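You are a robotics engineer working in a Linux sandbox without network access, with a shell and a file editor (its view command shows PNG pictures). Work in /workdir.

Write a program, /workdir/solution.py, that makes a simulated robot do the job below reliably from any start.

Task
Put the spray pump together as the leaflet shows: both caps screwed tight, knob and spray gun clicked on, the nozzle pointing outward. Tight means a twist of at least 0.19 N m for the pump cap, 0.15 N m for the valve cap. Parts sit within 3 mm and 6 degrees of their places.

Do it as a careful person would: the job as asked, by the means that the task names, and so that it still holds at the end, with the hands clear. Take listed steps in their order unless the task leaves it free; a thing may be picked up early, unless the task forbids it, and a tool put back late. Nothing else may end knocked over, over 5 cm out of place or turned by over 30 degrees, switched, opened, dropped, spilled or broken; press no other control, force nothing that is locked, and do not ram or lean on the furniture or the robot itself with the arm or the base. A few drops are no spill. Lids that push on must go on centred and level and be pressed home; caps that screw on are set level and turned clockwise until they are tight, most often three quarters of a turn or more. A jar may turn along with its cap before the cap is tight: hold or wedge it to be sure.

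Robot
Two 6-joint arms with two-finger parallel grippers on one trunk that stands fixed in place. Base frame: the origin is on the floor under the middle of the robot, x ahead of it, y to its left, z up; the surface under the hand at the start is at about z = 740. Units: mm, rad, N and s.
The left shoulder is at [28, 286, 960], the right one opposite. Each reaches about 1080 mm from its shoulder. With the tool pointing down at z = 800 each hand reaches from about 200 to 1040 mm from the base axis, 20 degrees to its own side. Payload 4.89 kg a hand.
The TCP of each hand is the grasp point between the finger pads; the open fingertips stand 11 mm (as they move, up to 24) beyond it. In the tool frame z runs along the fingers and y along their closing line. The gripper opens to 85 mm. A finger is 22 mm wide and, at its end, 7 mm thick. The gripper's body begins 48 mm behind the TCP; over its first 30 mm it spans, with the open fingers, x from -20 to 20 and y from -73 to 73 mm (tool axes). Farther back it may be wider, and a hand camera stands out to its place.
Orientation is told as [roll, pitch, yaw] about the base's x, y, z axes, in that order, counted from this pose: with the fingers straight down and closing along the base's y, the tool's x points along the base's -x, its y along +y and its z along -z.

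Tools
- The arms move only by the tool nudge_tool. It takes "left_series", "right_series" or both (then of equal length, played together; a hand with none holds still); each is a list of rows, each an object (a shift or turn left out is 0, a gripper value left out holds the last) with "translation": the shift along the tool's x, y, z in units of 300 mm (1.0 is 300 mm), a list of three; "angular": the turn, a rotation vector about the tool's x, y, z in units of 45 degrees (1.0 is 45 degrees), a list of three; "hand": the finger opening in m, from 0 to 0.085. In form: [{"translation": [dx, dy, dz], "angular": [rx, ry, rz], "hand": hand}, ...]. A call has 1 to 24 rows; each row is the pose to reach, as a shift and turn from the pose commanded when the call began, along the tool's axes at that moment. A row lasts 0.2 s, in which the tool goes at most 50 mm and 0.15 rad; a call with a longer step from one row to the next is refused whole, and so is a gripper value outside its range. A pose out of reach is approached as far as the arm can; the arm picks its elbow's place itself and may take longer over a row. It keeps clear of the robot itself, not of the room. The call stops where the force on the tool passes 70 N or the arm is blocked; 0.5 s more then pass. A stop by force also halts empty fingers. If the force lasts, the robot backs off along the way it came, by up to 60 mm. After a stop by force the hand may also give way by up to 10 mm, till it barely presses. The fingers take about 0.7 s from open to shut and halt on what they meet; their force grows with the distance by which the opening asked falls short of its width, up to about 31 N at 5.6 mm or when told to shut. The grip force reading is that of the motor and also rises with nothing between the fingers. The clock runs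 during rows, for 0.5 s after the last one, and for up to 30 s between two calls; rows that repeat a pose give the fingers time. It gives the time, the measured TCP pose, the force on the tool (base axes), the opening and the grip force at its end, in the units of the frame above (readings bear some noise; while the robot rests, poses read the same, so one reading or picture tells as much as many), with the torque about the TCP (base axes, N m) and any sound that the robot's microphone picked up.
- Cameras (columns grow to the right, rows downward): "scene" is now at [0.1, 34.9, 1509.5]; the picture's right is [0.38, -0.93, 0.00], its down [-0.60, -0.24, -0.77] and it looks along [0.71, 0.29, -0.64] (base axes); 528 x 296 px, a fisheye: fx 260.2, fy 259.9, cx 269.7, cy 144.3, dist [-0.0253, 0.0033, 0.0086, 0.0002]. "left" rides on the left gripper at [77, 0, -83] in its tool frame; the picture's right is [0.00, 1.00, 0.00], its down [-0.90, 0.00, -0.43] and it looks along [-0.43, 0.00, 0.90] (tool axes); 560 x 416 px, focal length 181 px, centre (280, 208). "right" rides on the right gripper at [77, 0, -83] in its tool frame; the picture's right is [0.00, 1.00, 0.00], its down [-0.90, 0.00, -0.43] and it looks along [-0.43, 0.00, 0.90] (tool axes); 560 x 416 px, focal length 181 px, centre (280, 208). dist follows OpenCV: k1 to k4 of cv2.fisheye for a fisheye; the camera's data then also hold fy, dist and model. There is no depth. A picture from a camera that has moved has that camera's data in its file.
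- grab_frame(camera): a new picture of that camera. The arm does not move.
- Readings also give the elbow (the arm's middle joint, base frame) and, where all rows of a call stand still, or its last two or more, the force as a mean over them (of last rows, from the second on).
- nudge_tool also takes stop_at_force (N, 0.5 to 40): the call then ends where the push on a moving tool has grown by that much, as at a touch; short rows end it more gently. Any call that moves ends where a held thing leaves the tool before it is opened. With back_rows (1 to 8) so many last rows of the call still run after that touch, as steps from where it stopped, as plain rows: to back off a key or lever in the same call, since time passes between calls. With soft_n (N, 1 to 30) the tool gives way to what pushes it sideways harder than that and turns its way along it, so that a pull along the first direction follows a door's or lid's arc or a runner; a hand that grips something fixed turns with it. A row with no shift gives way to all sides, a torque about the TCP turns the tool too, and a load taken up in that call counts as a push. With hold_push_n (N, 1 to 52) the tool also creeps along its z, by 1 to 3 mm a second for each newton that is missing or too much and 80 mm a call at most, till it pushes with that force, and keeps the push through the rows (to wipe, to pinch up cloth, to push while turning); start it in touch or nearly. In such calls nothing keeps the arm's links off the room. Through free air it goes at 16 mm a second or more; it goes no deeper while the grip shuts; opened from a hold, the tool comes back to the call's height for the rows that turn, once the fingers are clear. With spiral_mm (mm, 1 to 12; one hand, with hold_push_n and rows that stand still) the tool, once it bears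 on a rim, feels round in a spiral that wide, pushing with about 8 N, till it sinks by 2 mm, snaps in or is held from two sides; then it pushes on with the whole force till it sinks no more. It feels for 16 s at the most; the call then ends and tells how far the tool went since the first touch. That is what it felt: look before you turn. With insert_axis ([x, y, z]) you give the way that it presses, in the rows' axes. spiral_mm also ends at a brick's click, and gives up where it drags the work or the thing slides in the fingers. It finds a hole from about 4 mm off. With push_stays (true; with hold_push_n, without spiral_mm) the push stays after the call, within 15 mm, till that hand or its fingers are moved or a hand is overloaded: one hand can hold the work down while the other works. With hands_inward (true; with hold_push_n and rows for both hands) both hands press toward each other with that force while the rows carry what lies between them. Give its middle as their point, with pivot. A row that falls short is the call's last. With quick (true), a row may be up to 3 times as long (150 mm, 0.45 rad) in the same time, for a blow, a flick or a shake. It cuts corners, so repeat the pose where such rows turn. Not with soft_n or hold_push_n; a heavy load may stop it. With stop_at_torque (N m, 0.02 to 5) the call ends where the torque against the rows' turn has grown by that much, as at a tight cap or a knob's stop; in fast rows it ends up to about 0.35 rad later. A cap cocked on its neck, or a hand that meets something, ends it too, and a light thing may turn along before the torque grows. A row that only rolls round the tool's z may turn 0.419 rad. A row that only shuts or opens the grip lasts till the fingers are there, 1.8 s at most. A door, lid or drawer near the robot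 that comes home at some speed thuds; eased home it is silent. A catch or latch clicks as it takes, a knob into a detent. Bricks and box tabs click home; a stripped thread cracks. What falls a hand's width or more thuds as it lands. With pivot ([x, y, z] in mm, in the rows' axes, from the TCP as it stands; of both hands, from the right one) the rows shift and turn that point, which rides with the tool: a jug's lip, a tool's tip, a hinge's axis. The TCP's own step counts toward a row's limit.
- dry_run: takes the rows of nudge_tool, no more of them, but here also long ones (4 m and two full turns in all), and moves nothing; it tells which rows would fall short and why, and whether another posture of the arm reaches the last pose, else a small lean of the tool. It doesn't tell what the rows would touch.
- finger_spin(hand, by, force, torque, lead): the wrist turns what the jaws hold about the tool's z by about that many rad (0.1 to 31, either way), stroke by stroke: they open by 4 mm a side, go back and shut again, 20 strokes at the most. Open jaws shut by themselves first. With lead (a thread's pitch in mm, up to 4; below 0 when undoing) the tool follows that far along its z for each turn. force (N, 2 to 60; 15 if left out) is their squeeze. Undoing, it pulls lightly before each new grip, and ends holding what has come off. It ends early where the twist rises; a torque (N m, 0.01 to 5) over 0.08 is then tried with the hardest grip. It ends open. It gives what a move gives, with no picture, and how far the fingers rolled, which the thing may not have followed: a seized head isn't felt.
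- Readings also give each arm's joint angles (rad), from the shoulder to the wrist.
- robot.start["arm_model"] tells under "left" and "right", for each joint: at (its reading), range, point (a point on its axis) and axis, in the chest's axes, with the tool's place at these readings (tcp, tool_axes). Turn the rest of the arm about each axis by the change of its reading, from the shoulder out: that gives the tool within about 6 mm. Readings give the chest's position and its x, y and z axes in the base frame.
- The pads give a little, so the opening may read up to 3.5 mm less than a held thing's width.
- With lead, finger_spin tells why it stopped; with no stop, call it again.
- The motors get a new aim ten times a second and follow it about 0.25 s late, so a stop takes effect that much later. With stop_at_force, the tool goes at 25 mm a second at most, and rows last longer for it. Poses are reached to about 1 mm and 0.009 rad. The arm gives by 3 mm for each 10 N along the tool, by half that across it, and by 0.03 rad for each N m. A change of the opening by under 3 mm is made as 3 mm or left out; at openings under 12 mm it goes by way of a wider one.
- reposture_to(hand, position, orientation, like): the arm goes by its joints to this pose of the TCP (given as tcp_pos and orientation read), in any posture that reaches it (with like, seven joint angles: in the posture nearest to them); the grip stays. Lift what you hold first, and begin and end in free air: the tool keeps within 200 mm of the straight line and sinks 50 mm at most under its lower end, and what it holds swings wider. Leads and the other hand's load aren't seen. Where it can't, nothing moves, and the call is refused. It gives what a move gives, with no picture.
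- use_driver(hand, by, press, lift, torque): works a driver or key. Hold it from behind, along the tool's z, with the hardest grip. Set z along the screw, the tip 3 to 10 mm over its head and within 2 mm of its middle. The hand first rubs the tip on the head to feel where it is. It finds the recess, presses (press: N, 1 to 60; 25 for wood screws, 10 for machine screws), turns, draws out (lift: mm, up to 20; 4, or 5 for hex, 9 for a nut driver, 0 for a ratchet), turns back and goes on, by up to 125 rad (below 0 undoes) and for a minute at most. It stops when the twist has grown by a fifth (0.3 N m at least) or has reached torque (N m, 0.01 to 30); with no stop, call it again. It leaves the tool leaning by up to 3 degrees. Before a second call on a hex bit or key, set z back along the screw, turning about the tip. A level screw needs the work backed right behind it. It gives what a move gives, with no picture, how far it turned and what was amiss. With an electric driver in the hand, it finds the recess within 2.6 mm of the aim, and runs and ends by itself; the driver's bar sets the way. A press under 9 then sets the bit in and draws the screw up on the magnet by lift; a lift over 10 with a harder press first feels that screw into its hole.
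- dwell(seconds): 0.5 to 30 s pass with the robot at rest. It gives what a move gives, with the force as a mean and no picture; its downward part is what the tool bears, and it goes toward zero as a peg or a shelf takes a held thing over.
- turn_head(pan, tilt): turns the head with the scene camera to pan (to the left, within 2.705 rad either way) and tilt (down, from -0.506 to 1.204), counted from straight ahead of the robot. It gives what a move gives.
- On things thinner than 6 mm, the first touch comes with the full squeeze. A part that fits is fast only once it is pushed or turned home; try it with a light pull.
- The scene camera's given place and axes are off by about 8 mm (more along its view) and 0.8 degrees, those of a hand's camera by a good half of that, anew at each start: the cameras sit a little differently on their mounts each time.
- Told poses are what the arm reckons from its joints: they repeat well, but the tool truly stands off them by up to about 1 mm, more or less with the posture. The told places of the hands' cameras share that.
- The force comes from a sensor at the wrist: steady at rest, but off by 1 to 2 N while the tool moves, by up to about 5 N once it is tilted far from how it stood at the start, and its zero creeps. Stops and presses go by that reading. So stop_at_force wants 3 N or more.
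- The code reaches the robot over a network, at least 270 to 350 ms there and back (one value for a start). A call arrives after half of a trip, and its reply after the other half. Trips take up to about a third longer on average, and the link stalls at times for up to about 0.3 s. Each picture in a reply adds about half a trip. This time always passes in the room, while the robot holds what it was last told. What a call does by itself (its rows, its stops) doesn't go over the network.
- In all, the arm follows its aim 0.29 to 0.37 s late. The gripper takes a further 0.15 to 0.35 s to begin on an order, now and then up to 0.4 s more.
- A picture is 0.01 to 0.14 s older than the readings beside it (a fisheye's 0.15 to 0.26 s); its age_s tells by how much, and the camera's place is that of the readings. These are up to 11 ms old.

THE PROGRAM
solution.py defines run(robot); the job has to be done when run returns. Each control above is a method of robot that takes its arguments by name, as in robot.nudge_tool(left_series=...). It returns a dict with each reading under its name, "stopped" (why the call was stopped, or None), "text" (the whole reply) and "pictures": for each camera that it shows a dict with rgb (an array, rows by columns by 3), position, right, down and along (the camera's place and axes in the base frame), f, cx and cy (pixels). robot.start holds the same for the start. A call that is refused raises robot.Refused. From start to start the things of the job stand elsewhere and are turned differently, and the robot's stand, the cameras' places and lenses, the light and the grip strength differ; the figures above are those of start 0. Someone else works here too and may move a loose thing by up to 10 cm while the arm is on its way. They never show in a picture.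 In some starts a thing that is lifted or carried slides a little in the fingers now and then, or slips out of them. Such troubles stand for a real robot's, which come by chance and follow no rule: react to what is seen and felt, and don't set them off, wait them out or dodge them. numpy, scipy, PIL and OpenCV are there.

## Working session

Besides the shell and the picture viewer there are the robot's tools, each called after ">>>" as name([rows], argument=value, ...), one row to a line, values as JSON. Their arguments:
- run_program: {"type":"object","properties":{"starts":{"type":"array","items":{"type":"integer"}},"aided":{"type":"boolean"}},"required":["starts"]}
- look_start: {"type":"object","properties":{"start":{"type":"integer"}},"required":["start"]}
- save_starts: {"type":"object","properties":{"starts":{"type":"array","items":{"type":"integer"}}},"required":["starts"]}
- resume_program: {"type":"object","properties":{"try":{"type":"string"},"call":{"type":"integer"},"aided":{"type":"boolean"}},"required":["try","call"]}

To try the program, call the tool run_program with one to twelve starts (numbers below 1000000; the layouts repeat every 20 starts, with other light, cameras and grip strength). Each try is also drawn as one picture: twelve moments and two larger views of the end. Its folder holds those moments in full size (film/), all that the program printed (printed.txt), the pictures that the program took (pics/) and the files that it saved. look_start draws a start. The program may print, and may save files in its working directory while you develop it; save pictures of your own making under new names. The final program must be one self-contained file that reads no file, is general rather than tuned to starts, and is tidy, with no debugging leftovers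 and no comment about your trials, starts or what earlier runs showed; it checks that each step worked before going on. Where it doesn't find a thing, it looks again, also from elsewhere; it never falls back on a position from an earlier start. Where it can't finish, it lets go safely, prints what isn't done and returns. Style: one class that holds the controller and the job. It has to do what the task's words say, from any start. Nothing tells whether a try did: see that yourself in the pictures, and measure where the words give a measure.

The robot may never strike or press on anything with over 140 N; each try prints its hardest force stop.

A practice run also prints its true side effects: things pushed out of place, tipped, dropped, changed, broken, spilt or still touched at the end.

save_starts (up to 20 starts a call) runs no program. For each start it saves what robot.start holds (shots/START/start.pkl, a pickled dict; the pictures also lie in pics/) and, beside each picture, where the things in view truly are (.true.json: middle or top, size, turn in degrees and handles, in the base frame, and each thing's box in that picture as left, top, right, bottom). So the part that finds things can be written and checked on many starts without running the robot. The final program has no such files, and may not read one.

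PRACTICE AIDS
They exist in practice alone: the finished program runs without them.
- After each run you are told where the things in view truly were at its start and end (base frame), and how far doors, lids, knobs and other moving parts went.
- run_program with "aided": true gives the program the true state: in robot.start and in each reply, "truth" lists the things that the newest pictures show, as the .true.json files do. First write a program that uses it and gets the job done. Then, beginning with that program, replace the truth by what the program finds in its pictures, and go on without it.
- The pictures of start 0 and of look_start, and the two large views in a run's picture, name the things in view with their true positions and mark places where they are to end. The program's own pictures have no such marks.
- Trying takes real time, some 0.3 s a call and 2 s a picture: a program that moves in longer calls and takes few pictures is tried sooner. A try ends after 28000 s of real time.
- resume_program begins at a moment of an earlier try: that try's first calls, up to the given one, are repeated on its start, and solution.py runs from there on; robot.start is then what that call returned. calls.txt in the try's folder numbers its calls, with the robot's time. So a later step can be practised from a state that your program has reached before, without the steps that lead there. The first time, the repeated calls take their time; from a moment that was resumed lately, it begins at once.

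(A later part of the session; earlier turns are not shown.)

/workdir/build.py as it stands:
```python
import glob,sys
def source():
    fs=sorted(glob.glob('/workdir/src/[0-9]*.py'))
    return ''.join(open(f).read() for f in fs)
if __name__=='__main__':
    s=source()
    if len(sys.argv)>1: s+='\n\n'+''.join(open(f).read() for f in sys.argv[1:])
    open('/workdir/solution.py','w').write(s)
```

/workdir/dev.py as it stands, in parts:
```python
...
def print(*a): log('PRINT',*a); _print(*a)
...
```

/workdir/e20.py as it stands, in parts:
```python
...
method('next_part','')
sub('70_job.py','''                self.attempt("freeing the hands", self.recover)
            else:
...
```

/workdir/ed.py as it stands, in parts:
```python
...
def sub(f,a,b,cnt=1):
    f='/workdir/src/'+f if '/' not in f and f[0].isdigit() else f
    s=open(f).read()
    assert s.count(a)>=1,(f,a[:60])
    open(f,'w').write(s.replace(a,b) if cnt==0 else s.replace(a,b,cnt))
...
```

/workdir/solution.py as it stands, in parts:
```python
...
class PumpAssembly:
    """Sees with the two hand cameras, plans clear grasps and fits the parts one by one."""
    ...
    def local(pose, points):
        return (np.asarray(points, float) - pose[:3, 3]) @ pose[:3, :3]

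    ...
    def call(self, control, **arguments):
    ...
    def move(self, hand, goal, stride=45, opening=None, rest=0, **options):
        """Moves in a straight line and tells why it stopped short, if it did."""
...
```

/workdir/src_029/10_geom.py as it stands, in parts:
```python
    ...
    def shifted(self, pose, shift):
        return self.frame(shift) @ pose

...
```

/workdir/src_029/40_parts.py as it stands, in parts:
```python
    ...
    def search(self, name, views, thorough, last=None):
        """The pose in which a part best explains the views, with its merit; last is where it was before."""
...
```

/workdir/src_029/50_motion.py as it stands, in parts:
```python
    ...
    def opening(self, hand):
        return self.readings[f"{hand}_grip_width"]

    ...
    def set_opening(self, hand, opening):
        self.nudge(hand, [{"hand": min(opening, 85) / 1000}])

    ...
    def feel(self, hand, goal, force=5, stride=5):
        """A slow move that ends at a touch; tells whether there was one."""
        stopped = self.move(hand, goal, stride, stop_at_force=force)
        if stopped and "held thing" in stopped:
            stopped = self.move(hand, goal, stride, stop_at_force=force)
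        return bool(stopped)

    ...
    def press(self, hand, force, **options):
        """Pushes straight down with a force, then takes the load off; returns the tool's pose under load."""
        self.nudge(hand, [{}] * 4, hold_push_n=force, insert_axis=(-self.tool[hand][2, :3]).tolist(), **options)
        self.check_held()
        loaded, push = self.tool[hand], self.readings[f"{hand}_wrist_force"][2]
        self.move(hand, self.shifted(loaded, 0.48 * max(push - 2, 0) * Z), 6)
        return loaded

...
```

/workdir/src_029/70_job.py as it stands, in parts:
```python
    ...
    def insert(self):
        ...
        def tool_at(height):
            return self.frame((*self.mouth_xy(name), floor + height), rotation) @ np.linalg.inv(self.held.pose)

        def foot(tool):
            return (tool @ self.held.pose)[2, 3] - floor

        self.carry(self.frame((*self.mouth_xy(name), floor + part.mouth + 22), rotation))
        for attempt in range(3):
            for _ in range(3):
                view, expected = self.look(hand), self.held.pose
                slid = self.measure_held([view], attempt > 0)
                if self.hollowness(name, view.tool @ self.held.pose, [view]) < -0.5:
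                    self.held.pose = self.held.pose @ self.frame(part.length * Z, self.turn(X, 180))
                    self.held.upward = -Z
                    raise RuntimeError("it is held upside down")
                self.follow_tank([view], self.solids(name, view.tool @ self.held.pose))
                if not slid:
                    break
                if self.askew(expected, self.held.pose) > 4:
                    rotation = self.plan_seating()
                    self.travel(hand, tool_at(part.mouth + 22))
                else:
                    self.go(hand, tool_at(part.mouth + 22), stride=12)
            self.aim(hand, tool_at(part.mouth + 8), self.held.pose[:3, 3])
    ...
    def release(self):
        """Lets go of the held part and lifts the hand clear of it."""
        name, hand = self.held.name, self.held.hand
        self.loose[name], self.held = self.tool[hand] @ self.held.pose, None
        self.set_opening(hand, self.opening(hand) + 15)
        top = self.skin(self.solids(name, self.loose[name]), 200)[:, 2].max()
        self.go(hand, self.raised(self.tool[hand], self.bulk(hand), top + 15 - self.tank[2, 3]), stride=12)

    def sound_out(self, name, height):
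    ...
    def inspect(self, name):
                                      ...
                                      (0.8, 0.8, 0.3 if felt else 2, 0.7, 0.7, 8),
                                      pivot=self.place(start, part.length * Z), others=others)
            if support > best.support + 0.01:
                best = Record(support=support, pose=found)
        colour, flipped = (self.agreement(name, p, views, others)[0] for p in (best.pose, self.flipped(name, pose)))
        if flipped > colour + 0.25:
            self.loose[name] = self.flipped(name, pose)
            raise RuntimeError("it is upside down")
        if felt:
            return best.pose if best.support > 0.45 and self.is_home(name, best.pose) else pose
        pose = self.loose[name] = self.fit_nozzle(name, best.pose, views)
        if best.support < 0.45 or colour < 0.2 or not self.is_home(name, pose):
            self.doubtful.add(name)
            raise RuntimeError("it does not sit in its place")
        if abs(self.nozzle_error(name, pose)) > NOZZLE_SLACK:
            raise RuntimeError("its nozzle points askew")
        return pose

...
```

```bash
cd /workdir && python3 - <<'PY'
import re,glob
for f in sorted(glob.glob('runs/0[12]*_start*/log.txt')):
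    run=f.split('/')[1]
    if run[:3] not in('019','023','024','025','029'): continue
    L=open(f).read().split('\n'); cur=None
    for i,l in enumerate(L):
        m=re.search(r'INSTALL (.*)',l)
        if m: cur=m[1]
        if 'press 9' in l:
            prev=[x for x in L[max(0,i-4):i] if ' feel ' in x]
            sp=[x for x in L[max(0,i-2):i] if '!!' in x]
            b=re.search(r'foot \[(.*?)\] F \[(.*?)\]',prev[-1]) if prev else None
            a=re.search(r'\} \[(.*?)\]',l)
            print(run[:3],run[9:],cur,'|',' '.join(b[1].split()),'F',b[2].replace(' ',''),'->',' '.join(a[1].split()),'|',(sp[-1].split(None,3)[3][:90] if sp else ''))
PY
```

```text
019 100 knob | -1.2 -0.1 182.8 F -0.5,0.2,1.3 -> 0.7 -1.5 169.7 | the right tool went since the first touch: [1.2, -1.6, -12.6]
019 100 suction tube | 0.6 -66.3 25.5 F -0.6,-0.1,1.3 -> 0.8 -68.4 17. | the right tool went since the first touch: [-0.5, -1.6, -0.1]
019 100 suction tube | 0.6 -68.2 16.9 F 1.9,3.8,0.9 -> -0.5 -69.7 16.7 | the right tool went since the first touch: [-1.0, -1.0, -0.1]
019 100 spray gun | 0.4 -66.2 134.3 F -0.5,-1.5,0.7 -> 1. -68.9 115.8 | the left tool went since the first touch: [0.8, -1.9, -18.4]
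019 101 gasket | 0.7 0. 133.9 F -0.4,-0.4,-0.5 -> 0.2 0.1 127.6 | the right tool went since the first touch: [0.7, 0.4, -4.4]
019 101 pump cap | 1.7 -0.4 135.2 F 0.9,1.1,-0.1 -> 2.4 -0.8 123.7 | the left tool went since the first touch: [0.3, -0.7, 0.5]
019 101 suction tube | 0.5 -66.3 23.3 F -0.1,-1.0,-1.3 -> -0.6 -68.9 15.5 | the right tool went since the first touch: [-2.3, -3.0, 0.3]
019 101 spray gun | 0.4 -65.5 136.2 F 0.3,0.8,1.5 -> -0.7 -70.7 117.4 | the left tool went since the first touch: [-1.0, -3.1, -18.6]
019 102 barrel | -0.1 0.4 136.6 F -0.2,-0.6,0.1 -> 0.7 -0.1 56.6 | 
019 102 suction tube | -0.5 -66.3 22.1 F -0.3,-0.3,-0.5 -> -2.8 -66.7 14.8 | the right tool went since the first touch: [-3.0, -1.0, 0.4]
019 103 relief valve | 0.3 66.2 114.6 F 0.0,0.1,1.8 -> -0.3 65.2 114.4 | the right tool went since the first touch: [-1.1, -1.2, -0.3]
019 104 relief valve | 0.2 66.3 129.4 F -0.1,-0.8,-0.5 -> -0.5 66.5 113.2 | the right tool went since the first touch: [-1.2, 0.4, -0.2]
019 104 gasket | -0.1 0.1 134.8 F -1.5,0.6,0.5 -> -0.2 0. 129.3 | the left tool went since the first touch: [-0.4, -0.5, -5.1]
019 104 pump cap | 2.1 -0.8 138.3 F -0.6,0.8,-0.7 -> 2.2 -0.5 122.6 | the left tool went since the first touch: [0.6, 0.2, -0.3]
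019 104 knob | 1.2 -0.5 180.6 F -0.1,0.5,-0.3 -> 2.3 0.6 170. | the right tool went since the first touch: [1.4, 0.6, 0.2]
019 106 pump cap | 1.9 0.3 137.8 F 0.1,0.0,0.0 -> 0.9 -0.8 122. | the left tool went since the first touch: [-0.9, -1.1, 0.1]
019 106 suction tube | 0.4 -66.3 21.7 F -0.4,-1.0,0.0 -> -2.3 -68.8 15.2 | the right tool went since the first touch: [-4.5, -4.4, 1.1]
019 107 valve cap | -0.1 65.7 127.3 F 0.1,0.6,-0.2 -> 1.8 67.2 121.5 | the right tool went since the first touch: [1.2, 1.4, 0.2]
019 107 gasket | 0.3 -0.1 137.4 F 0.1,0.6,0.7 -> -0.4 1. 130.1 | the left tool went since the first touch: [-0.5, 0.9, -6.5]
019 108 pump cap | 1.1 -0. 133.5 F 0.9,0.0,-0.4 -> 1.6 0.7 122.6 | the left tool went since the first touch: [0.1, 0.3, 0.2]
019 108 spray gun | -0.8 -65.8 130.5 F 1.3,-1.7,-0.1 -> -1.1 -66.1 118. | the left tool went since the first touch: [-0.9, 0.5, 0.1]
019 109 pump cap | -0.4 -0.2 137.8 F 0.1,0.1,-0.1 -> 1.6 -0.1 121.1 | the left tool went since the first touch: [1.7, 0.1, -16.1]
019 110 suction tube | 0.3 -66.1 22.6 F -0.9,0.5,0.3 -> -1.7 -67.3 14.6 | the right tool went since the first touch: [-2.2, -1.9, 0.2]
019 111 suction tube | -0. -66.2 21.8 F 0.2,0.2,0.4 -> -2.9 -68.7 14.4 | the right tool went since the first touch: [-3.8, -2.7, 0.6]
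023 112 valve cap | 0.2 66.4 127.9 F -0.8,-0.4,0.8 -> -0.5 65.7 121.4 | the right tool went since the first touch: [-0.8, -0.9, -0.1]
023 113 barrel | 0.4 -0.1 130.5 F -0.1,1.0,2.2 -> -6.5 2.1 50.4 | the left tool went since the first touch: [2.3, -0.1, -80.5]
023 113 pump cap | 1.7 -1. 137.3 F -0.3,0.9,0.2 -> 3.4 2.5 122.4 | the left tool went since the first touch: [2.5, 3.1, 0.4]
023 113 spray gun | 0.4 -66. 129.7 F -1.5,1.4,-0.8 -> 0.3 -67.5 116.4 | the left tool went since the first touch: [0.5, -1.4, -1.0]
023 114 suction tube | 1. -65.7 22.9 F -0.5,-0.8,1.6 -> 1.3 -65.1 14. | the right tool went since the first touch: [-0.6, -0.1, -8.8]
023 115 suction tube | 0. -66. 21.8 F 0.0,-1.1,-0.1 -> -0.1 -68.5 14.9 | the right tool went since the first touch: [-1.3, -4.8, 0.5]
023 115 spray gun | -0.6 -65.9 128.5 F -0.1,-0.9,-0.3 -> 2.3 -66.2 117. | the left tool went since the first touch: [2.1, 0.4, 0.0]
023 116 suction tube | 0.3 -66.3 22.2 F -0.5,-0.3,0.2 -> -1.5 -68.1 14.2 | the right tool went since the first touch: [-3.3, -0.8, 0.2]
023 116 spray gun | -0.7 -66.7 138.3 F 0.3,-0.1,-0.1 -> 0.4 -67.4 120. | the left tool went since the first touch: [-0.6, 0.5, -12.9]
023 117 pump cap | 0.8 0.9 133.4 F -0.1,0.0,-0.2 -> -0.8 1.8 122.7 | the right tool went since the first touch: [-1.2, 1.7, 1.1]
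023 117 suction tube | -0.4 -66.1 21.3 F 0.2,0.3,-1.1 -> -0.3 -67.5 13.7 | the right tool went since the first touch: [-1.4, -0.9, -0.3]
023 118 gasket | 0.2 -0.4 133.9 F -0.1,0.3,-0.3 -> 0.2 -0.7 127.6 | the left tool went since the first touch: [-1.3, 0.0, -1.2]
023 119 relief valve | 0. 65.9 114.6 F 0.0,0.4,1.1 -> -0. 67.7 114.5 | the right tool went since the first touch: [-0.5, 1.7, -0.3]
023 119 valve cap | 0.2 66.1 127.9 F 0.6,-0.2,-0.1 -> 0.9 67.9 121.5 | the left tool went since the first touch: [1.1, 1.6, -0.1]
023 119 barrel | 0.2 -0.3 137.4 F 0.1,0.4,0.8 -> -1.8 -0.3 57.5 | the left tool went since the first touch: [-0.6, -0.2, -79.7]
023 119 piston | -0.6 0. 51.4 F 0.0,0.3,1.3 -> 2.3 -0.3 50.3 | the left tool went since the first touch: [2.5, 0.2, -0.7]
023 119 suction tube | 0.5 -65.5 22.1 F -0.3,0.4,-0.5 -> 0. -65.7 14.2 | the right tool went since the first touch: [-1.2, 0.8, 0.0]
023 123 pump cap | 1. -1.8 139.5 F 0.0,1.4,-0.3 -> 2.8 -0.4 124.6 | the left tool went since the first touch: [1.3, 0.5, 0.1]
023 127 relief valve | 0.4 65.9 131. F 0.2,-0.5,-1.0 -> -1. 67.3 113.8 | the right tool went since the first touch: [-1.4, 1.4, -0.2]
023 127 gasket | 0.5 -0.8 133.6 F -0.3,-0.1,0.2 -> 2. 2. 127.7 | the right tool went since the first touch: [1.0, 1.6, 0.0]
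023 127 suction tube | 0.1 -65.9 21.9 F -1.3,-0.3,1.7 -> -1.1 -68.1 14.6 | the right tool went since the first touch: [-2.5, -3.1, 0.3]
023 127 spray gun | -0.3 -65.9 129.9 F 0.2,0.0,0.3 -> -0.8 -66.3 117.9 | the left tool went since the first touch: [-1.7, -0.2, 0.3]
023 138 spray gun | 0.2 -67.2 129.8 F 0.0,-1.0,-0.3 -> -2.3 -68. 118.6 | the left tool went since the first touch: [-3.4, -0.9, 0.6]
023 139 barrel | -0.4 0.3 131. F 0.7,0.0,0.2 -> -3.9 2.5 51.1 | the left tool went since the first touch: [0.6, -0.1, -80.0]
023 139 knob | -0.5 0.8 182.6 F -0.3,-0.1,-0.7 -> 2. 1.2 169.9 | the right tool went since the first touch: [2.0, 1.4, 0.0]
023 139 spray gun | -0.1 -65.4 129.1 F 0.2,0.1,-0.9 -> -1.5 -65.9 116.9 | the left tool went since the first touch: [-2.0, -0.1, 0.3]
024 200 valve cap | 0.4 65.9 129.1 F -0.1,0.3,-0.8 -> 2.2 67.7 121.9 | the left tool went since the first touch: [0.9, 1.3, -0.3]
024 202 knob | 0.5 -0.7 178.2 F 1.2,0.5,0.1 -> -0.2 -0.7 166.7 | the left tool went since the first touch: [-1.7, 0.1, 0.2]
024 202 suction tube | 0.4 -66.8 22.5 F -0.5,-0.8,1.1 -> -0.4 -67.5 14.4 | the right tool went since the first touch: [-1.5, -0.1, 0.0]
024 202 spray gun | -0.1 -65.7 129.5 F -0.1,-0.1,-1.2 -> -1.3 -66. 117.3 | the left tool went since the first touch: [-1.6, 0.0, 0.2]
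024 203 pump cap | 2. -0.4 137.8 F 0.3,0.5,0.5 -> 0.7 -0.3 121.4 | the left tool went since the first touch: [-1.1, -0.1, -11.7]
024 205 suction tube | 0.3 -66. 21.8 F 0.1,0.2,-0.9 -> -1.3 -68.8 14.3 | the right tool went since the first touch: [-1.8, -3.0, 0.0]
024 205 spray gun | 0.5 -66.6 129.4 F 0.7,-0.7,-0.3 -> 0.8 -65.5 117.1 | the left tool went since the first touch: [0.9, 1.0, -0.1]
024 207 gasket | 0.2 0.2 134.1 F 1.5,-0.5,-0.6 -> 1.6 -0.2 128.2 | the right tool went since the first touch: [-0.4, -0.7, -1.0]
024 207 piston | 0.6 -0.2 51. F -0.5,0.2,1.4 -> 2.6 -1.3 50.4 | the left tool went since the first touch: [0.9, -2.0, -0.4]
024 209 valve cap | 0.6 66.9 128.6 F -0.6,0.3,0.7 -> 0.3 66.5 121.3 | the right tool went since the first touch: [0.0, -0.5, -0.3]
024 209 pump cap | 1. 0.1 132.8 F -0.9,-1.4,-0.2 -> 1.9 -0. 121.4 | the left tool went since the first touch: [1.0, 0.2, -0.3]
024 209 suction tube | 1.3 -66.9 21.2 F -1.1,0.3,0.1 -> 0.1 -69.2 13.8 | the right tool went since the first touch: [-1.2, -3.5, -0.1]
024 212 suction tube | -0.1 -67. 21.3 F -0.9,-0.5,0.4 -> -0.8 -67.9 13.6 | the right tool went since the first touch: [-1.3, -1.4, -0.1]
024 214 gasket | 0.5 -0.2 135.3 F -0.7,0.8,-0.1 -> 0.1 1.6 129. | the left tool went since the first touch: [0.0, 1.5, -6.1]
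024 214 barrel | 0.4 -0.3 136.7 F -0.6,0.5,-0.5 -> -0.1 0. 56.8 | 
024 214 barrel | -0.6 0.3 48. F -0.3,0.6,0.4 -> 0.8 0.8 47.3 | the left tool went since the first touch: [2.1, 0.9, -0.6]
024 214 pump cap | 1.6 -0.4 137.6 F -1.3,1.2,-1.1 -> 0.5 0.8 122. | the left tool went since the first touch: [-1.2, 1.2, -11.3]
024 214 suction tube | -0.1 -66.1 21.6 F -0.4,-0.3,-0.2 -> -0.2 -66.6 14.1 | the right tool went since the first touch: [-1.0, 0.3, 0.2]
024 214 spray gun | -0.5 -66.6 130.2 F -0.3,1.0,-1.2 -> -1.5 -67.2 117.5 | the left tool went since the first touch: [-1.5, -0.5, -0.1]
024 216 pump cap | 0.3 -0.7 133.2 F 1.2,1.2,-1.3 -> 1.5 2. 121.4 | the left tool went since the first touch: [1.1, 2.6, -0.3]
024 218 barrel | 0.5 -0.7 136.4 F 0.5,-0.3,-0.7 -> -0.7 -0.2 56.9 | 
024 219 valve cap | 0.3 65.7 128.1 F 0.8,0.1,-0.2 -> 0.6 66.7 121.8 | the left tool went since the first touch: [-0.3, 1.0, -0.1]
024 219 suction tube | -0.4 -65.4 21.1 F 0.0,-1.7,-0.2 -> 0.4 -66.8 13.9 | the left tool went since the first touch: [-0.3, -1.0, 0.0]
024 219 spray gun | 0.5 -65.8 129.7 F 0.3,1.2,-1.2 -> -0.3 -65.1 117.3 | the left tool went since the first touch: [-1.0, 1.1, 0.1]
025 200 barrel | 0.1 -0.3 137.8 F -0.1,1.1,-0.6 -> 0.1 3.8 58.1 | the left tool went since the first touch: [1.6, 0.0, -79.9]
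025 200 suction tube | -0.8 -65.4 22.5 F 0.1,0.5,-0.4 -> 0.7 -65.8 14.4 | the right tool went since the first touch: [-0.4, -1.2, -0.1]
025 200 spray gun | 0.4 -66.5 131.1 F 0.2,0.6,-1.7 -> -0.2 -64.5 118.2 | the left tool went since the first touch: [-0.3, 1.1, 0.0]
025 207 pump cap | -0.3 0.4 134.2 F 1.2,0.2,0.0 -> 1.4 2.4 122.8 | the left tool went since the first touch: [1.2, 2.5, -0.2]
025 207 spray gun | -0.7 -65.8 130.4 F -0.5,-0.6,-0.2 -> 0.1 -65.4 118.7 | the left tool went since the first touch: [0.6, 0.9, 0.1]
025 226 valve cap | -0.7 66.7 128.3 F 0.7,0.6,-0.2 -> 0.4 70.3 121.3 | the left tool went since the first touch: [0.9, 3.0, -0.2]
025 226 barrel | 0.5 -0.6 131.8 F 1.1,0.1,1.4 -> -3.2 1.4 51.4 | the left tool went since the first touch: [0.6, 1.3, -80.4]
025 226 suction tube | -0.5 -65.8 133.5 F 0.6,-0.4,1.4 -> -0.1 -67.7 131.7 | the right tool went since the first touch: [0.0, -2.0, -1.6]
025 226 suction tube | -1.4 -68.6 132.1 F 0.2,0.3,1.3 -> -0.9 -70.9 130.2 | the right tool went since the first touch: [-0.5, -3.2, -1.5]
025 226 suction tube | -0.4 -70.7 130.3 F 0.0,0.3,1.3 -> -0.2 -73.9 130. | the right tool went since the first touch: [0.1, -2.9, -0.2]
025 226 suction tube | 0.2 -65.9 21.1 F 1.2,0.4,-0.1 -> 2.2 -65. 11.7 | the right tool went since the first touch: [1.5, 0.2, -8.8]
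025 228 gasket | -0.1 -0.3 136.4 F 1.5,-1.6,-0.1 -> 2.6 -0.2 131.8 | the right tool went since the first touch: [2.5, -0.4, -4.7]
025 228 barrel | 0.8 0.4 136.8 F -0.3,-0.9,-0.3 -> -0.3 0.3 57.3 | 
025 228 pump cap | -0. -1. 133.7 F 1.0,-1.2,0.0 -> 1.6 0.6 122.7 | the right tool went since the first touch: [0.9, 1.4, -1.5]
025 228 knob | 0.5 -0.4 180.2 F 1.0,-0.5,-0.8 -> 0.1 1.1 169.7 | the right tool went since the first touch: [-0.5, 1.5, 0.0]
025 228 spray gun | -0.1 -65.8 131. F 0.9,0.8,0.0 -> 0.2 -64.6 117.6 | the left tool went since the first touch: [0.1, 1.4, -0.1]
025 230 barrel | -0.2 0.2 136.7 F -0.3,-0.9,-0.4 -> -0. -0.1 56.6 | 
025 231 suction tube | -0.7 -66.5 131.9 F 0.7,0.1,2.2 -> -0.2 -68.9 130.5 | the right tool went since the first touch: [-0.1, -3.1, -1.7]
025 231 suction tube | 0. -65.8 22. F -0.1,-0.1,1.0 -> 0.9 -65.6 14.1 | the right tool went since the first touch: [0.5, 0.0, 0.1]
025 233 suction tube | 0.5 -66.2 21.9 F 1.0,-1.1,-0.5 -> 0.9 -66.7 13.7 | the right tool went since the first touch: [0.6, -0.9, -0.2]
025 237 gasket | 0.6 -0.3 137.5 F 0.4,-2.4,1.1 -> 0.7 -0.9 132.4 | the right tool went since the first touch: [1.0, 0.5, -2.5]
025 237 barrel | 0.1 0.3 136.2 F 0.5,0.2,-1.1 -> 0.5 -0.1 56.3 | 
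025 237 knob | 1.2 -0.2 181.8 F 0.1,-1.2,0.1 -> 2.2 1.2 171.1 | the right tool went since the first touch: [0.5, 1.6, 0.1]
029 224 spray gun | 0.5 -66.2 136.5 F 0.2,0.4,1.4 -> 3.2 -67.2 117.8 | the left tool went since the first touch: [3.1, -1.9, -18.5]
029 226 spray gun | -0.2 -66. 136.3 F 1.0,-0.4,1.2 -> 3.1 -66.6 117.3 | the left tool went since the first touch: [2.9, -0.9, -18.5]
029 230 relief valve | 0.1 65.9 127.5 F 0.3,-1.6,0.3 -> 2.8 67.1 110.3 | the left tool went since the first touch: [2.6, 1.1, 0.2]
029 230 knob | 1.8 0.2 181.6 F -1.4,-1.5,1.2 -> 0.1 0.7 170.5 | the right tool went since the first touch: [-1.6, 0.5, 0.0]
029 230 suction tube | 1.5 -64.9 22.1 F -0.7,-0.4,1.3 -> 0.9 -68.2 13.7 | the right tool went since the first touch: [-0.6, -3.8, 0.0]
029 230 spray gun | 0.2 -66.2 129.9 F -1.1,-1.7,1.9 -> -0.9 -66.2 117.9 | the right tool went since the first touch: [-1.1, 0.4, 0.0]
029 231 relief valve | -0.2 66. 128.5 F 0.0,0.1,-0.2 -> 1. 64.8 112.1 | the left tool went since the first touch: [0.7, -1.2, -0.4]
029 243 spray gun | -0.1 -65.9 129.6 F -0.6,-2.5,-0.4 -> 0.4 -65.1 117.1 | the left tool went since the first touch: [-0.1, 0.9, 0.0]
029 244 valve cap | 0.4 66.4 126.9 F -0.5,0.6,-2.4 -> 1.8 68.9 121.7 | the right tool went since the first touch: [1.2, 3.5, 0.4]
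029 244 gasket | 0.2 0.5 133.7 F -1.0,-0.2,-0.7 -> 2.4 2.4 128.4 | the left tool went since the first touch: [1.6, 1.6, -0.5]
029 250 relief valve | 0.6 65.6 129.4 F 0.0,0.1,-0.2 -> 4.3 65.3 113.6 | the left tool went since the first touch: [3.1, -0.9, 0.2]
029 250 valve cap | -0.1 66.1 128. F 0.1,0.2,-0.4 -> -1.1 66.4 121.4 | the left tool went since the first touch: [-0.8, -0.2, -0.2]
029 250 spray gun | 0. -66. 130.5 F 0.4,-0.4,-0.6 -> -0.9 -65. 117.3 | the left tool went since the first touch: [-0.8, 1.6, 0.1]
029 258 spray gun | 1. -65.9 129.9 F 1.1,0.2,-1.1 -> 2.4 -65.9 116.7 | the left tool went since the first touch: [1.3, 0.0, -12.9]
```

```bash
cd /workdir && cat > e22.py <<'EOF'
from ed import *
sub('70_job.py','''            for _ in range(3):
                self.feel(hand, self.shifted(self.tool[hand], (part.touch - 5 - foot(self.tool[hand])) * Z), 5, 4)
                before = foot(self.tool[hand])
                if before < part.touch + 2.5:
                    return
                if foot(self.press(hand, 9, spiral_mm=3 + attempt)) > before - 1.5:
                    break
''','''            for searching in 3 * [{}, {"spiral_mm": 3 + attempt}]:
                self.feel(hand, self.shifted(self.tool[hand], (part.touch - 5 - foot(self.tool[hand])) * Z), 5, 4)
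                before = foot(self.tool[hand])
                if before < part.touch + 2.5:
                    return
                if foot(self.press(hand, 9, **searching)) > before - 1.5 and searching:
                    break
''')
sub('70_job.py','''        """Lets go of the held part and lifts the hand clear of it."""
''','''        """Lets go of the held part and lifts the hand clear; a small dip keeps the soft gasket from clinging."""
''')
sub('70_job.py','''        self.set_opening(hand, self.opening(hand) + 15)
        top = self.skin''','''        self.set_opening(hand, self.opening(hand) + 15)
        if name == "gasket":
            self.feel(hand, self.shifted(self.tool[hand], -4 * Z), 10, 2)
        top = self.skin''')
sub('70_job.py','''        if felt:
            return best.pose if''','''        if colour < 0.2:
            self.doubtful.add(name)
            raise RuntimeError("it is not seen in its place")
        if felt:
            return best.pose if''')
sub('70_job.py','''if best.support < 0.45 or colour < 0.2 or not self.is_home''','''if best.support < 0.45 or not self.is_home''')
EOF
python3 e22.py && cat dr3.py; ./lg.sh 029_start244 135 160; ls runs/029_start244 | sed -n 1,60p | tr '\n' ' '; sed -n 140,156p runs/029_start244/calls.txt | cut -c1-150
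```

```text
def run(robot):
    j=PumpAssembly.__new__(PumpAssembly); j.robot=robot; j.readings={}; j.held=None; j.clicked=False; j.knocks=0; j.scenery=lambda:None
    np.set_printoptions(precision=1,suppress=True); h='left'
    def show(tag):
        r=j.call('dwell',seconds=0.5); g=robot.grab_frame(camera=h); T={t['name']:t for t in g['truth']}; t=T['neck gasket']
        print(tag,j.tool[h][:3,3],'w',j.opening(h),'F',r[h+'_mean force'],'gasket',t['centre'],t['tilt'],t['foot_top_z'],'in tool',j.local(j.tool[h],t['centre']),'tank',T['pump tank']['centre'],T['pump tank']['yaw'])
    show('start'); T0=j.tool[h]
    j.press(h,10); show('pressed')
    j.set_opening(h,j.opening(h)+15); show('open')
    j.press(h,10); show('pressed')
    j.move(h,j.shifted(j.tool[h],25*Z),12); show('up25')
137 take gasket left w 9.2 [0.4 -19.2 29.4] err [0.3 0.3 -0.5] tilt 0.1/2
142 held gasket [-1.6 -0.4 1.3] w 9.2 d [-1.3 -0. -0.4] 1.1 err [0.3 0.4 1.2] tilt 1.3/2
146 feel True foot [0.2 0.5 133.7] F [-1.0, -0.2, -0.7] [885.0, 898.0]
 !! 147 433.5 the left tool went since the first touch: [1.6, 1.6, -0.5]
148 press 9 {'spiral_mm': 3} [2.4 2.4 128.4] F [-1.1, 2.2, 0.4]
149 feel True foot [2.1 1.9 128.3] F [-1.1, 0.4, -0.6] [880.0, 893.0]
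154 touch [0.4 -0.2 13.9] F [-0.9, -0.2, 0.0]
154 rise 1.9 gasket
156 press 12 {} F [-1.5, 0.3, 1.9]
159 touch [0.1 0.3 13.8] F [-0.7, 0.5, -0.5]
159 rise 1.8 gasket
0003_calibrate.pkl 0005_calibrate.pkl 0007_calibrate.pkl 0009_calibrate.pkl 0011_calibrate.pkl 0013_calibrate.pkl 0020_calibrate.pkl 0022_calibrate.pkl 0024_calibrate.pkl 0026_calibrate.pkl 0028_calibrate.pkl 0030_calibrate.pkl 0036_look_from.pkl 0038_look_from.pkl 0040_look_from.pkl 0042_look_from.pkl 0045_look_from.pkl 0047_look_from.pkl 0049_look_from.pkl 0051_look_from.pkl 0054_pick.pkl 0056_pick.pkl 0059_pick.pkl 0065_insert.pkl 0077_inspect.pkl 0079_inspect.pkl 0081_pick.pkl 0083_pick.pkl 0086_pick.pkl 0092_insert.pkl 0126_inspect.pkl 0128_inspect.pkl 0131_pick.pkl 0133_pick.pkl 0136_pick.pkl 0142_insert.pkl 0162_inspect.pkl 0164_inspect.pkl 0166_pick.pkl 0168_pick.pkl 0171_pick.pkl 0177_look_from.pkl 0179_look_from.pkl 0181_pick.pkl 0183_pick.pkl 0186_pick.pkl 0192_look_from.pkl 0194_look_from.pkl 0196_pick.pkl 0198_pick.pkl 0201_pick.pkl 0207_look_from.pkl 0209_look_from.pkl 0217_look_from.pkl 0219_look_from.pkl 0221_pick.pkl 0223_pick.pkl 0226_pick.pkl 0236_look_from.pkl 0238_look_from.pkl 140 405.3 s nudge_tool
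141 407.5 s nudge_tool
142 407.9 s grab_frame
143 410.2 s nudge_tool
144 411.9 s nudge_tool
145 413.8 s nudge_tool
146 415.7 s nudge_tool
147 433.5 s nudge_tool
148 434.9 s nudge_tool
149 436.5 s nudge_tool
150 438.5 s nudge_tool
151 440.1 s nudge_tool
152 442.1 s nudge_tool
153 443.9 s nudge_tool
154 446.5 s nudge_tool
155 448.3 s nudge_tool
156 449.7 s nudge_tool
```

```bash
cd /workdir && cat > dr4.py <<'EOF'
def run(robot):
    j=PumpAssembly.__new__(PumpAssembly); j.robot=robot; j.readings={}; j.held=None; j.clicked=False; j.knocks=0; j.scenery=lambda:None
    np.set_printoptions(precision=1,suppress=True); h='left'
    def show(tag):
        r=j.call('dwell',seconds=0.5); g=robot.grab_frame(camera=h); T={t['name']:t for t in g['truth']}; t=T['neck gasket']
        print(tag,j.tool[h][:3,3],'w',j.opening(h),'F',r[h+'_mean force'],'gasket',t['centre'],t['tilt'],t['foot_top_z'],'in tool',j.local(j.tool[h],t['centre']))
    j.call('dwell',seconds=0.5)
    j.set_opening(h,j.opening(h)+15); show('open')
    print(j.feel(h,j.shifted(j.tool[h],-4*Z),10,2)); show('dipped')
    j.move(h,j.shifted(j.tool[h],25*Z),12); show('up25')
EOF
python3 build.py dr4.py && tail -12 solution.py | head -3
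```

```text
def run(robot):
```

>>> resume_program(try="029_start244", call=149, aided=true)

```text
start 244: the program ran to its end; ended at 449 s after 10 calls; force stops 0; side effects: none; picture: runs/032_start244/film.png
truly, at the start (base frame, mm): neck gasket middle [546.0, 415.0, 758.0], turned -10.0 degrees; pump barrel middle [351.0, 347.0, 806.0], turned 99.0 degrees; pump piston middle [545.0, 360.0, 819.0], turned -90.0 degrees; suction tube middle [545.0, -130.0, 820.0], turned -90.0 degrees; relief valve middle [377.0, -160.0, 767.0], turned 122.0 degrees; pump cap middle [382.0, 437.0, 772.0], turned -10.0 degrees; pump knob middle [384.0, -218.0, 769.0], turned 95.0 degrees; spray gun middle [447.0, -269.0, 764.0], turned -105.0 degrees; valve cap middle [617.0, -241.0, 766.0], turned -73.0 degrees; pump tank middle [485.0, 70.0, 820.0], turned -90.0 degrees; spray pump board middle [465.0, 70.0, 776.0], turned -90.0 degrees; spray pump leaflet middle [798.0, 142.0, 873.0], turned -95.0 degrees
truly, at the end (base frame, mm): neck gasket middle [485.0, 68.0, 886.0], turned -87.0 degrees; pump barrel middle [351.0, 347.0, 806.0], turned 99.0 degrees; pump piston middle [545.0, 360.0, 819.0], turned -90.0 degrees; suction tube middle [545.0, -130.0, 820.0], turned -90.0 degrees; pump cap middle [382.0, 437.0, 772.0], turned -10.0 degrees; pump knob middle [384.0, -218.0, 769.0], turned 95.0 degrees; spray gun middle [447.0, -269.0, 764.0], turned -105.0 degrees; valve cap middle [484.0, 134.0, 884.0], turned -58.0 degrees; pump tank middle [485.0, 68.0, 820.0], turned -89.0 degrees; spray pump board middle [465.0, 70.0, 776.0], turned -90.0 degrees; spray pump leaflet middle [798.0, 142.0, 873.0], turned -95.0 degrees; tile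 scrubber board middle [432.0, 70.0, 522.0], turned -90.0 degrees
open [496.6  87.5 911. ] w 24.4 F [-0.81, 3.04, 1.14] gasket [485.0, 66.0, 888.0] 1 [881.0, 894.0] in tool [ -0.4 -24.9  22.5]
False
dipped [496.1  86.9 907.9] w 24.8 F [-2.58, 1.99, 3.31] gasket [486.0, 68.0, 886.0] 1 [880.0, 893.0] in tool [ -0.4 -21.8  21.5]
up25 [496.1  86.1 931.5] w 24.4 F [-1.14, 0.47, 0.0] gasket [485.0, 68.0, 886.0] 0 [880.0, 892.0] in tool [  0.9 -22.   45.1]
```

```bash
cd /workdir && python3 build.py && python3 lint.py x; cp -r src src_033; python3 build.py dev.py && tail -3 solution.py
```

```text
unused: set()
        j.assemble()
    except Exception: log(traceback.format_exc()); _print(traceback.format_exc()[-600:])
    j.say('END')
```

>>> run_program(starts=[300,301,302,303,304,305,306,307,308,309,310,311])

```text
start 300: the program ran to its end; ended at 1027 s after 413 calls; force stops 0; side effects: none; picture: runs/033_start300/film.png
truly, at the start (base frame, mm): neck gasket middle [530.0, 279.0, 758.0], turned 153.0 degrees; pump barrel middle [628.0, 155.0, 806.0], turned 177.0 degrees; pump piston middle [745.0, 310.0, 819.0], turned -90.0 degrees; suction tube middle [745.0, -180.0, 820.0], turned -90.0 degrees; relief valve middle [721.0, -226.0, 767.0], turned -7.0 degrees; pump cap middle [792.0, 94.0, 772.0], turned 125.0 degrees; pump knob middle [580.0, -336.0, 769.0], turned 14.0 degrees; spray gun middle [568.0, -184.0, 764.0], turned 166.0 degrees; valve cap middle [561.0, -62.0, 766.0], turned 5.0 degrees; pump tank middle [685.0, 20.0, 820.0], turned -90.0 degrees; spray pump board middle [665.0, 20.0, 776.0], turned -90.0 degrees; teal card box right side middle [523.0, 122.0, 636.0], turned to 0.0 degrees (shut 90.0, open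 0.0)
truly, at the end (base frame, mm): pump piston middle [685.0, 20.0, 867.0], turned -112.0 degrees; pump cap middle [685.0, 19.0, 888.0], turned -138.0 degrees; pump knob middle [685.0, 20.0, 938.0], turned 43.0 degrees; spray gun middle [682.0, -65.0, 899.0], turned -91.0 degrees; valve cap middle [688.0, 85.0, 884.0], turned -9.0 degrees
truly, parts that move: teal card box right side turns from 90 (shut) to 0 (open) degrees: 0 at the start, 0 to 0 on the way, 0 at the end
pump cap: it slipped out of the fingers
spray gun: it has swung round in the fingers
The spray pump is put together.

start 301: the program ran to its end; ended at 1314 s after 488 calls; force stops 0; side effects: none; picture: runs/033_start301/film.png
truly, at the start (base frame, mm): neck gasket middle [397.0, 12.0, 758.0], turned -149.0 degrees; pump barrel middle [367.0, 434.0, 806.0], turned 5.0 degrees; pump piston middle [595.0, 410.0, 819.0], turned -90.0 degrees; suction tube middle [595.0, -80.0, 820.0], turned -90.0 degrees; relief valve middle [530.0, -115.0, 767.0], turned 102.0 degrees; pump cap middle [379.0, 289.0, 772.0], turned 69.0 degrees; pump knob middle [434.0, -212.0, 769.0], turned -145.0 degrees; spray gun middle [509.0, -243.0, 764.0], turned -66.0 degrees; valve cap middle [429.0, -49.0, 766.0], turned -179.0 degrees; pump tank middle [535.0, 120.0, 820.0], turned -90.0 degrees; spray pump board middle [515.0, 120.0, 776.0], turned -90.0 degrees
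truly, at the end (base frame, mm): pump piston middle [535.0, 118.0, 867.0], turned -127.0 degrees; pump cap middle [534.0, 118.0, 888.0], turned 43.0 degrees; pump knob middle [535.0, 118.0, 938.0], turned -121.0 degrees; spray gun middle [534.0, 34.0, 899.0], turned -89.0 degrees; valve cap middle [534.0, 184.0, 884.0], turned 138.0 degrees
suction tube: it does not go in
The spray pump is put together.

start 302: the program ran to its end; ended at 892 s after 366 calls; force stops 0; side effects: none; picture: runs/033_start302/film.png
truly, at the start (base frame, mm): neck gasket middle [460.0, 177.0, 758.0], turned -80.0 degrees; pump barrel middle [458.0, -49.0, 806.0], turned -73.0 degrees; pump piston middle [645.0, 260.0, 819.0], turned -90.0 degrees; suction tube middle [645.0, -230.0, 820.0], turned -90.0 degrees; relief valve middle [632.0, -344.0, 767.0], turned -176.0 degrees; pump cap middle [431.0, 58.0, 772.0], turned -133.0 degrees; pump knob middle [620.0, -289.0, 769.0], turned -97.0 degrees; spray gun middle [695.0, -376.0, 764.0], turned 45.0 degrees; valve cap middle [451.0, -167.0, 766.0], turned -99.0 degrees; pump tank middle [585.0, -30.0, 820.0], turned -90.0 degrees; spray pump board middle [565.0, -30.0, 776.0], turned -90.0 degrees; spray pump leaflet middle [887.0, -56.0, 873.0], turned -85.0 degrees
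truly, at the end (base frame, mm): pump piston middle [585.0, -29.0, 867.0], turned -120.0 degrees; pump cap middle [585.0, -30.0, 888.0], turned -135.0 degrees; pump knob middle [585.0, -29.0, 938.0], turned -89.0 degrees; spray gun middle [582.0, -114.0, 899.0], turned -91.0 degrees; valve cap middle [588.0, 36.0, 884.0], turned -103.0 degrees
The spray pump is put together.

start 303: the program ran to its end; ended at 941 s after 382 calls; force stops 0; side effects: none; picture: runs/033_start303/film.png
truly, at the start (base frame, mm): neck gasket middle [512.0, 217.0, 758.0], turned -98.0 degrees; pump barrel middle [729.0, 274.0, 806.0], turned -158.0 degrees; pump piston middle [695.0, 410.0, 819.0], turned -90.0 degrees; suction tube middle [695.0, -80.0, 820.0], turned -90.0 degrees; relief valve middle [592.0, -249.0, 767.0], turned -75.0 degrees; pump cap middle [527.0, 449.0, 772.0], turned 16.0 degrees; pump knob middle [592.0, -116.0, 769.0], turned -88.0 degrees; spray gun middle [680.0, -218.0, 764.0], turned 12.0 degrees; valve cap middle [647.0, -21.0, 766.0], turned -179.0 degrees; pump tank middle [635.0, 120.0, 820.0], turned -90.0 degrees; spray pump board middle [615.0, 120.0, 776.0], turned -90.0 degrees
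truly, at the end (base frame, mm): pump piston middle [635.0, 119.0, 867.0], turned -120.0 degrees; pump cap middle [635.0, 119.0, 888.0], turned -34.0 degrees; pump knob middle [635.0, 119.0, 938.0], turned -67.0 degrees; spray gun middle [633.0, 35.0, 899.0], turned -91.0 degrees; valve cap middle [638.0, 185.0, 884.0], turned 105.0 degrees
knob: it slipped out of the fingers
The spray pump is put together.

start 304: the program ran to its end; ended at 975 s after 383 calls; force stops 0; side effects: none; picture: runs/033_start304/film.png
truly, at the start (base frame, mm): neck gasket middle [546.0, 415.0, 758.0], turned -10.0 degrees; pump barrel middle [351.0, 347.0, 806.0], turned 99.0 degrees; pump piston middle [545.0, 360.0, 819.0], turned -90.0 degrees; suction tube middle [545.0, -130.0, 820.0], turned -90.0 degrees; relief valve middle [377.0, -160.0, 767.0], turned 122.0 degrees; pump cap middle [382.0, 437.0, 772.0], turned -10.0 degrees; pump knob middle [384.0, -218.0, 769.0], turned 95.0 degrees; spray gun middle [447.0, -269.0, 764.0], turned -105.0 degrees; valve cap middle [617.0, -241.0, 766.0], turned -73.0 degrees; pump tank middle [485.0, 70.0, 820.0], turned -90.0 degrees; spray pump leaflet middle [798.0, 142.0, 873.0], turned -95.0 degrees; spray pump board middle [465.0, 70.0, 776.0], turned -90.0 degrees
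truly, at the end (base frame, mm): pump piston middle [485.0, 71.0, 867.0], turned -133.0 degrees; pump cap middle [485.0, 70.0, 888.0], turned -72.0 degrees; pump knob middle [485.0, 70.0, 938.0], turned 113.0 degrees; spray gun middle [482.0, -15.0, 899.0], turned -92.0 degrees; valve cap middle [488.0, 136.0, 884.0], turned -59.0 degrees
relief valve: it slipped out of the fingers
The spray pump is put together.

start 305: the program ran to its end; ended at 942 s after 375 calls; force stops 0; side effects: none; picture: runs/033_start305/film.png
truly, at the start (base frame, mm): neck gasket middle [660.0, 300.0, 758.0], turned -173.0 degrees; pump barrel middle [761.0, 417.0, 806.0], turned -67.0 degrees; pump piston middle [695.0, 360.0, 819.0], turned -90.0 degrees; suction tube middle [695.0, -130.0, 820.0], turned -90.0 degrees; relief valve middle [627.0, -141.0, 767.0], turned -19.0 degrees; pump cap middle [482.0, 74.0, 772.0], turned -18.0 degrees; pump knob middle [606.0, -248.0, 769.0], turned -32.0 degrees; spray gun middle [712.0, -205.0, 764.0], turned 99.0 degrees; valve cap middle [486.0, -167.0, 766.0], turned 142.0 degrees; pump tank middle [635.0, 70.0, 820.0], turned -90.0 degrees; spray pump board middle [615.0, 70.0, 776.0], turned -90.0 degrees; spray pump leaflet middle [939.0, -9.0, 873.0], turned -78.0 degrees
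truly, at the end (base frame, mm): pump piston middle [636.0, 68.0, 867.0], turned -110.0 degrees; pump cap middle [635.0, 69.0, 888.0], turned -18.0 degrees; pump knob middle [636.0, 68.0, 938.0], turned -3.0 degrees; spray gun middle [633.0, -16.0, 899.0], turned -91.0 degrees; valve cap middle [638.0, 135.0, 884.0], turned 135.0 degrees
The spray pump is put together.

start 306: the program ran to its end; ended at 1101 s after 430 calls; force stops 0; side effects: none; picture: runs/033_start306/film.png
truly, at the start (base frame, mm): neck gasket middle [469.0, 275.0, 758.0], turned 117.0 degrees; pump barrel middle [508.0, 80.0, 806.0], turned 70.0 degrees; pump piston middle [695.0, 360.0, 819.0], turned -90.0 degrees; suction tube middle [695.0, -130.0, 820.0], turned -90.0 degrees; relief valve middle [753.0, -250.0, 767.0], turned 120.0 degrees; pump cap middle [472.0, 183.0, 772.0], turned 27.0 degrees; pump knob middle [520.0, -222.0, 769.0], turned -34.0 degrees; spray gun middle [671.0, -267.0, 764.0], turned 74.0 degrees; valve cap middle [494.0, -25.0, 766.0], turned -81.0 degrees; pump tank middle [635.0, 70.0, 820.0], turned -90.0 degrees; spray pump board middle [615.0, 70.0, 776.0], turned -90.0 degrees
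truly, at the end (base frame, mm): pump piston middle [635.0, 68.0, 867.0], turned -111.0 degrees; pump cap middle [635.0, 69.0, 888.0], turned 5.0 degrees; pump knob middle [635.0, 68.0, 938.0], turned -16.0 degrees; spray gun middle [632.0, -15.0, 899.0], turned -92.0 degrees; valve cap middle [638.0, 135.0, 884.0], turned -97.0 degrees
suction tube: it slipped out of the fingers
The spray pump is put together.

start 307: the program ran to its end; ended at 936 s after 374 calls; force stops 0; side effects: none; picture: runs/033_start307/film.png
truly, at the start (base frame, mm): neck gasket middle [735.0, 110.0, 758.0], turned 16.0 degrees; pump barrel middle [595.0, 508.0, 806.0], turned -5.0 degrees; pump piston middle [695.0, 410.0, 819.0], turned -90.0 degrees; suction tube middle [695.0, -80.0, 820.0], turned -90.0 degrees; relief valve middle [592.0, -125.0, 767.0], turned 166.0 degrees; pump cap middle [483.0, 473.0, 772.0], turned 102.0 degrees; pump knob middle [592.0, -177.0, 769.0], turned 150.0 degrees; spray gun middle [766.0, -156.0, 764.0], turned -63.0 degrees; valve cap middle [680.0, -39.0, 766.0], turned 2.0 degrees; pump tank middle [635.0, 120.0, 820.0], turned -90.0 degrees; spray pump board middle [615.0, 120.0, 776.0], turned -90.0 degrees
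truly, at the end (base frame, mm): pump piston middle [635.0, 119.0, 867.0], turned -123.0 degrees; pump cap middle [635.0, 119.0, 888.0], turned 39.0 degrees; pump knob middle [635.0, 119.0, 938.0], turned -177.0 degrees; spray gun middle [632.0, 35.0, 899.0], turned -91.0 degrees; valve cap middle [638.0, 185.0, 884.0], turned -54.0 degrees
The spray pump is put together.

start 308: the program ran to its end; ended at 1219 s after 457 calls; force stops 0; side effects: none; picture: runs/033_start308/film.png
truly, at the start (base frame, mm): neck gasket middle [612.0, 296.0, 758.0], turned -16.0 degrees; pump barrel middle [766.0, 63.0, 806.0], turned -43.0 degrees; pump piston middle [695.0, 310.0, 819.0], turned -90.0 degrees; suction tube middle [695.0, -180.0, 820.0], turned -90.0 degrees; relief valve middle [721.0, -274.0, 767.0], turned 111.0 degrees; pump cap middle [639.0, 202.0, 772.0], turned -132.0 degrees; pump knob middle [529.0, -254.0, 769.0], turned 142.0 degrees; spray gun middle [628.0, -247.0, 764.0], turned 12.0 degrees; valve cap middle [519.0, -164.0, 766.0], turned 66.0 degrees; pump tank middle [635.0, 20.0, 820.0], turned -90.0 degrees; spray pump board middle [615.0, 20.0, 776.0], turned -90.0 degrees
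truly, at the end (base frame, mm): pump piston middle [634.0, 21.0, 867.0], turned -114.0 degrees; pump cap middle [635.0, 21.0, 888.0], turned -158.0 degrees; pump knob middle [634.0, 21.0, 938.0], turned 174.0 degrees; spray gun middle [632.0, -63.0, 899.0], turned -90.0 degrees; valve cap middle [638.0, 87.0, 884.0], turned 63.0 degrees
gasket: it slipped out of the fingers
gasket: it slipped out of the fingers
suction tube: it slipped out of the fingers
suction tube: it slipped out of the fingers
The spray pump is put together.

start 309: the program ran to its end; ended at 909 s after 368 calls; force stops 0; side effects: none; picture: runs/033_start309/film.png
truly, at the start (base frame, mm): neck gasket middle [760.0, 76.0, 758.0], turned -136.0 degrees; pump barrel middle [472.0, 22.0, 806.0], turned 131.0 degrees; pump piston middle [695.0, 260.0, 819.0], turned -90.0 degrees; suction tube middle [695.0, -230.0, 820.0], turned -90.0 degrees; relief valve middle [733.0, -369.0, 767.0], turned 154.0 degrees; pump cap middle [589.0, 327.0, 772.0], turned -147.0 degrees; pump knob middle [615.0, -267.0, 769.0], turned 76.0 degrees; spray gun middle [631.0, -365.0, 764.0], turned -121.0 degrees; valve cap middle [480.0, -346.0, 766.0], turned -59.0 degrees; pump tank middle [635.0, -30.0, 820.0], turned -90.0 degrees; spray pump board middle [615.0, -30.0, 776.0], turned -90.0 degrees
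truly, at the end (base frame, mm): pump piston middle [635.0, -30.0, 867.0], turned -122.0 degrees; pump cap middle [635.0, -30.0, 888.0], turned -179.0 degrees; pump knob middle [635.0, -30.0, 938.0], turned 94.0 degrees; spray gun middle [631.0, -114.0, 899.0], turned -92.0 degrees; valve cap middle [638.0, 36.0, 884.0], turned -33.0 degrees
The spray pump is put together.

start 310: the program ran to its end; ended at 897 s after 370 calls; force stops 0; side effects: none; picture: runs/033_start310/film.png
truly, at the start (base frame, mm): neck gasket middle [365.0, 81.0, 758.0], turned -109.0 degrees; pump barrel middle [605.0, 99.0, 806.0], turned -42.0 degrees; pump piston middle [545.0, 360.0, 819.0], turned -90.0 degrees; suction tube middle [545.0, -130.0, 820.0], turned -90.0 degrees; relief valve middle [469.0, -293.0, 767.0], turned 22.0 degrees; pump cap middle [351.0, 201.0, 772.0], turned -91.0 degrees; pump knob middle [425.0, -204.0, 769.0], turned 78.0 degrees; spray gun middle [557.0, -265.0, 764.0], turned 95.0 degrees; valve cap middle [600.0, -34.0, 766.0], turned 8.0 degrees; pump tank middle [485.0, 70.0, 820.0], turned -90.0 degrees; spray pump board middle [465.0, 70.0, 776.0], turned -90.0 degrees; spray pump leaflet middle [797.0, -7.0, 873.0], turned -88.0 degrees
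truly, at the end (base frame, mm): pump piston middle [485.0, 68.0, 867.0], turned -133.0 degrees; pump cap middle [485.0, 69.0, 888.0], turned -112.0 degrees; pump knob middle [485.0, 68.0, 938.0], turned 92.0 degrees; spray gun middle [482.0, -15.0, 899.0], turned -91.0 degrees; valve cap middle [488.0, 135.0, 884.0], turned 10.0 degrees
The spray pump is put together.

start 311: the program ran to its end; ended at 870 s after 363 calls; force stops 0; side effects: none; picture: runs/033_start311/film.png
truly, at the start (base frame, mm): neck gasket middle [432.0, 136.0, 758.0], turned 115.0 degrees; pump barrel middle [630.0, 457.0, 806.0], turned -165.0 degrees; pump piston middle [645.0, 360.0, 819.0], turned -90.0 degrees; suction tube middle [645.0, -130.0, 820.0], turned -90.0 degrees; relief valve middle [556.0, -244.0, 767.0], turned 88.0 degrees; pump cap middle [451.0, 310.0, 772.0], turned -86.0 degrees; pump knob middle [587.0, -169.0, 769.0], turned -141.0 degrees; spray gun middle [663.0, -179.0, 764.0], turned 16.0 degrees; valve cap middle [488.0, -27.0, 766.0], turned 134.0 degrees; pump tank middle [585.0, 70.0, 820.0], turned -90.0 degrees; spray pump board middle [565.0, 70.0, 776.0], turned -90.0 degrees
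truly, at the end (base frame, mm): pump piston middle [585.0, 69.0, 867.0], turned -113.0 degrees; pump cap middle [585.0, 69.0, 888.0], turned -118.0 degrees; pump knob middle [585.0, 69.0, 938.0], turned -92.0 degrees; spray gun middle [582.0, -15.0, 899.0], turned -91.0 degrees; valve cap middle [588.0, 135.0, 884.0], turned 88.0 degrees
The spray pump is put together.
```

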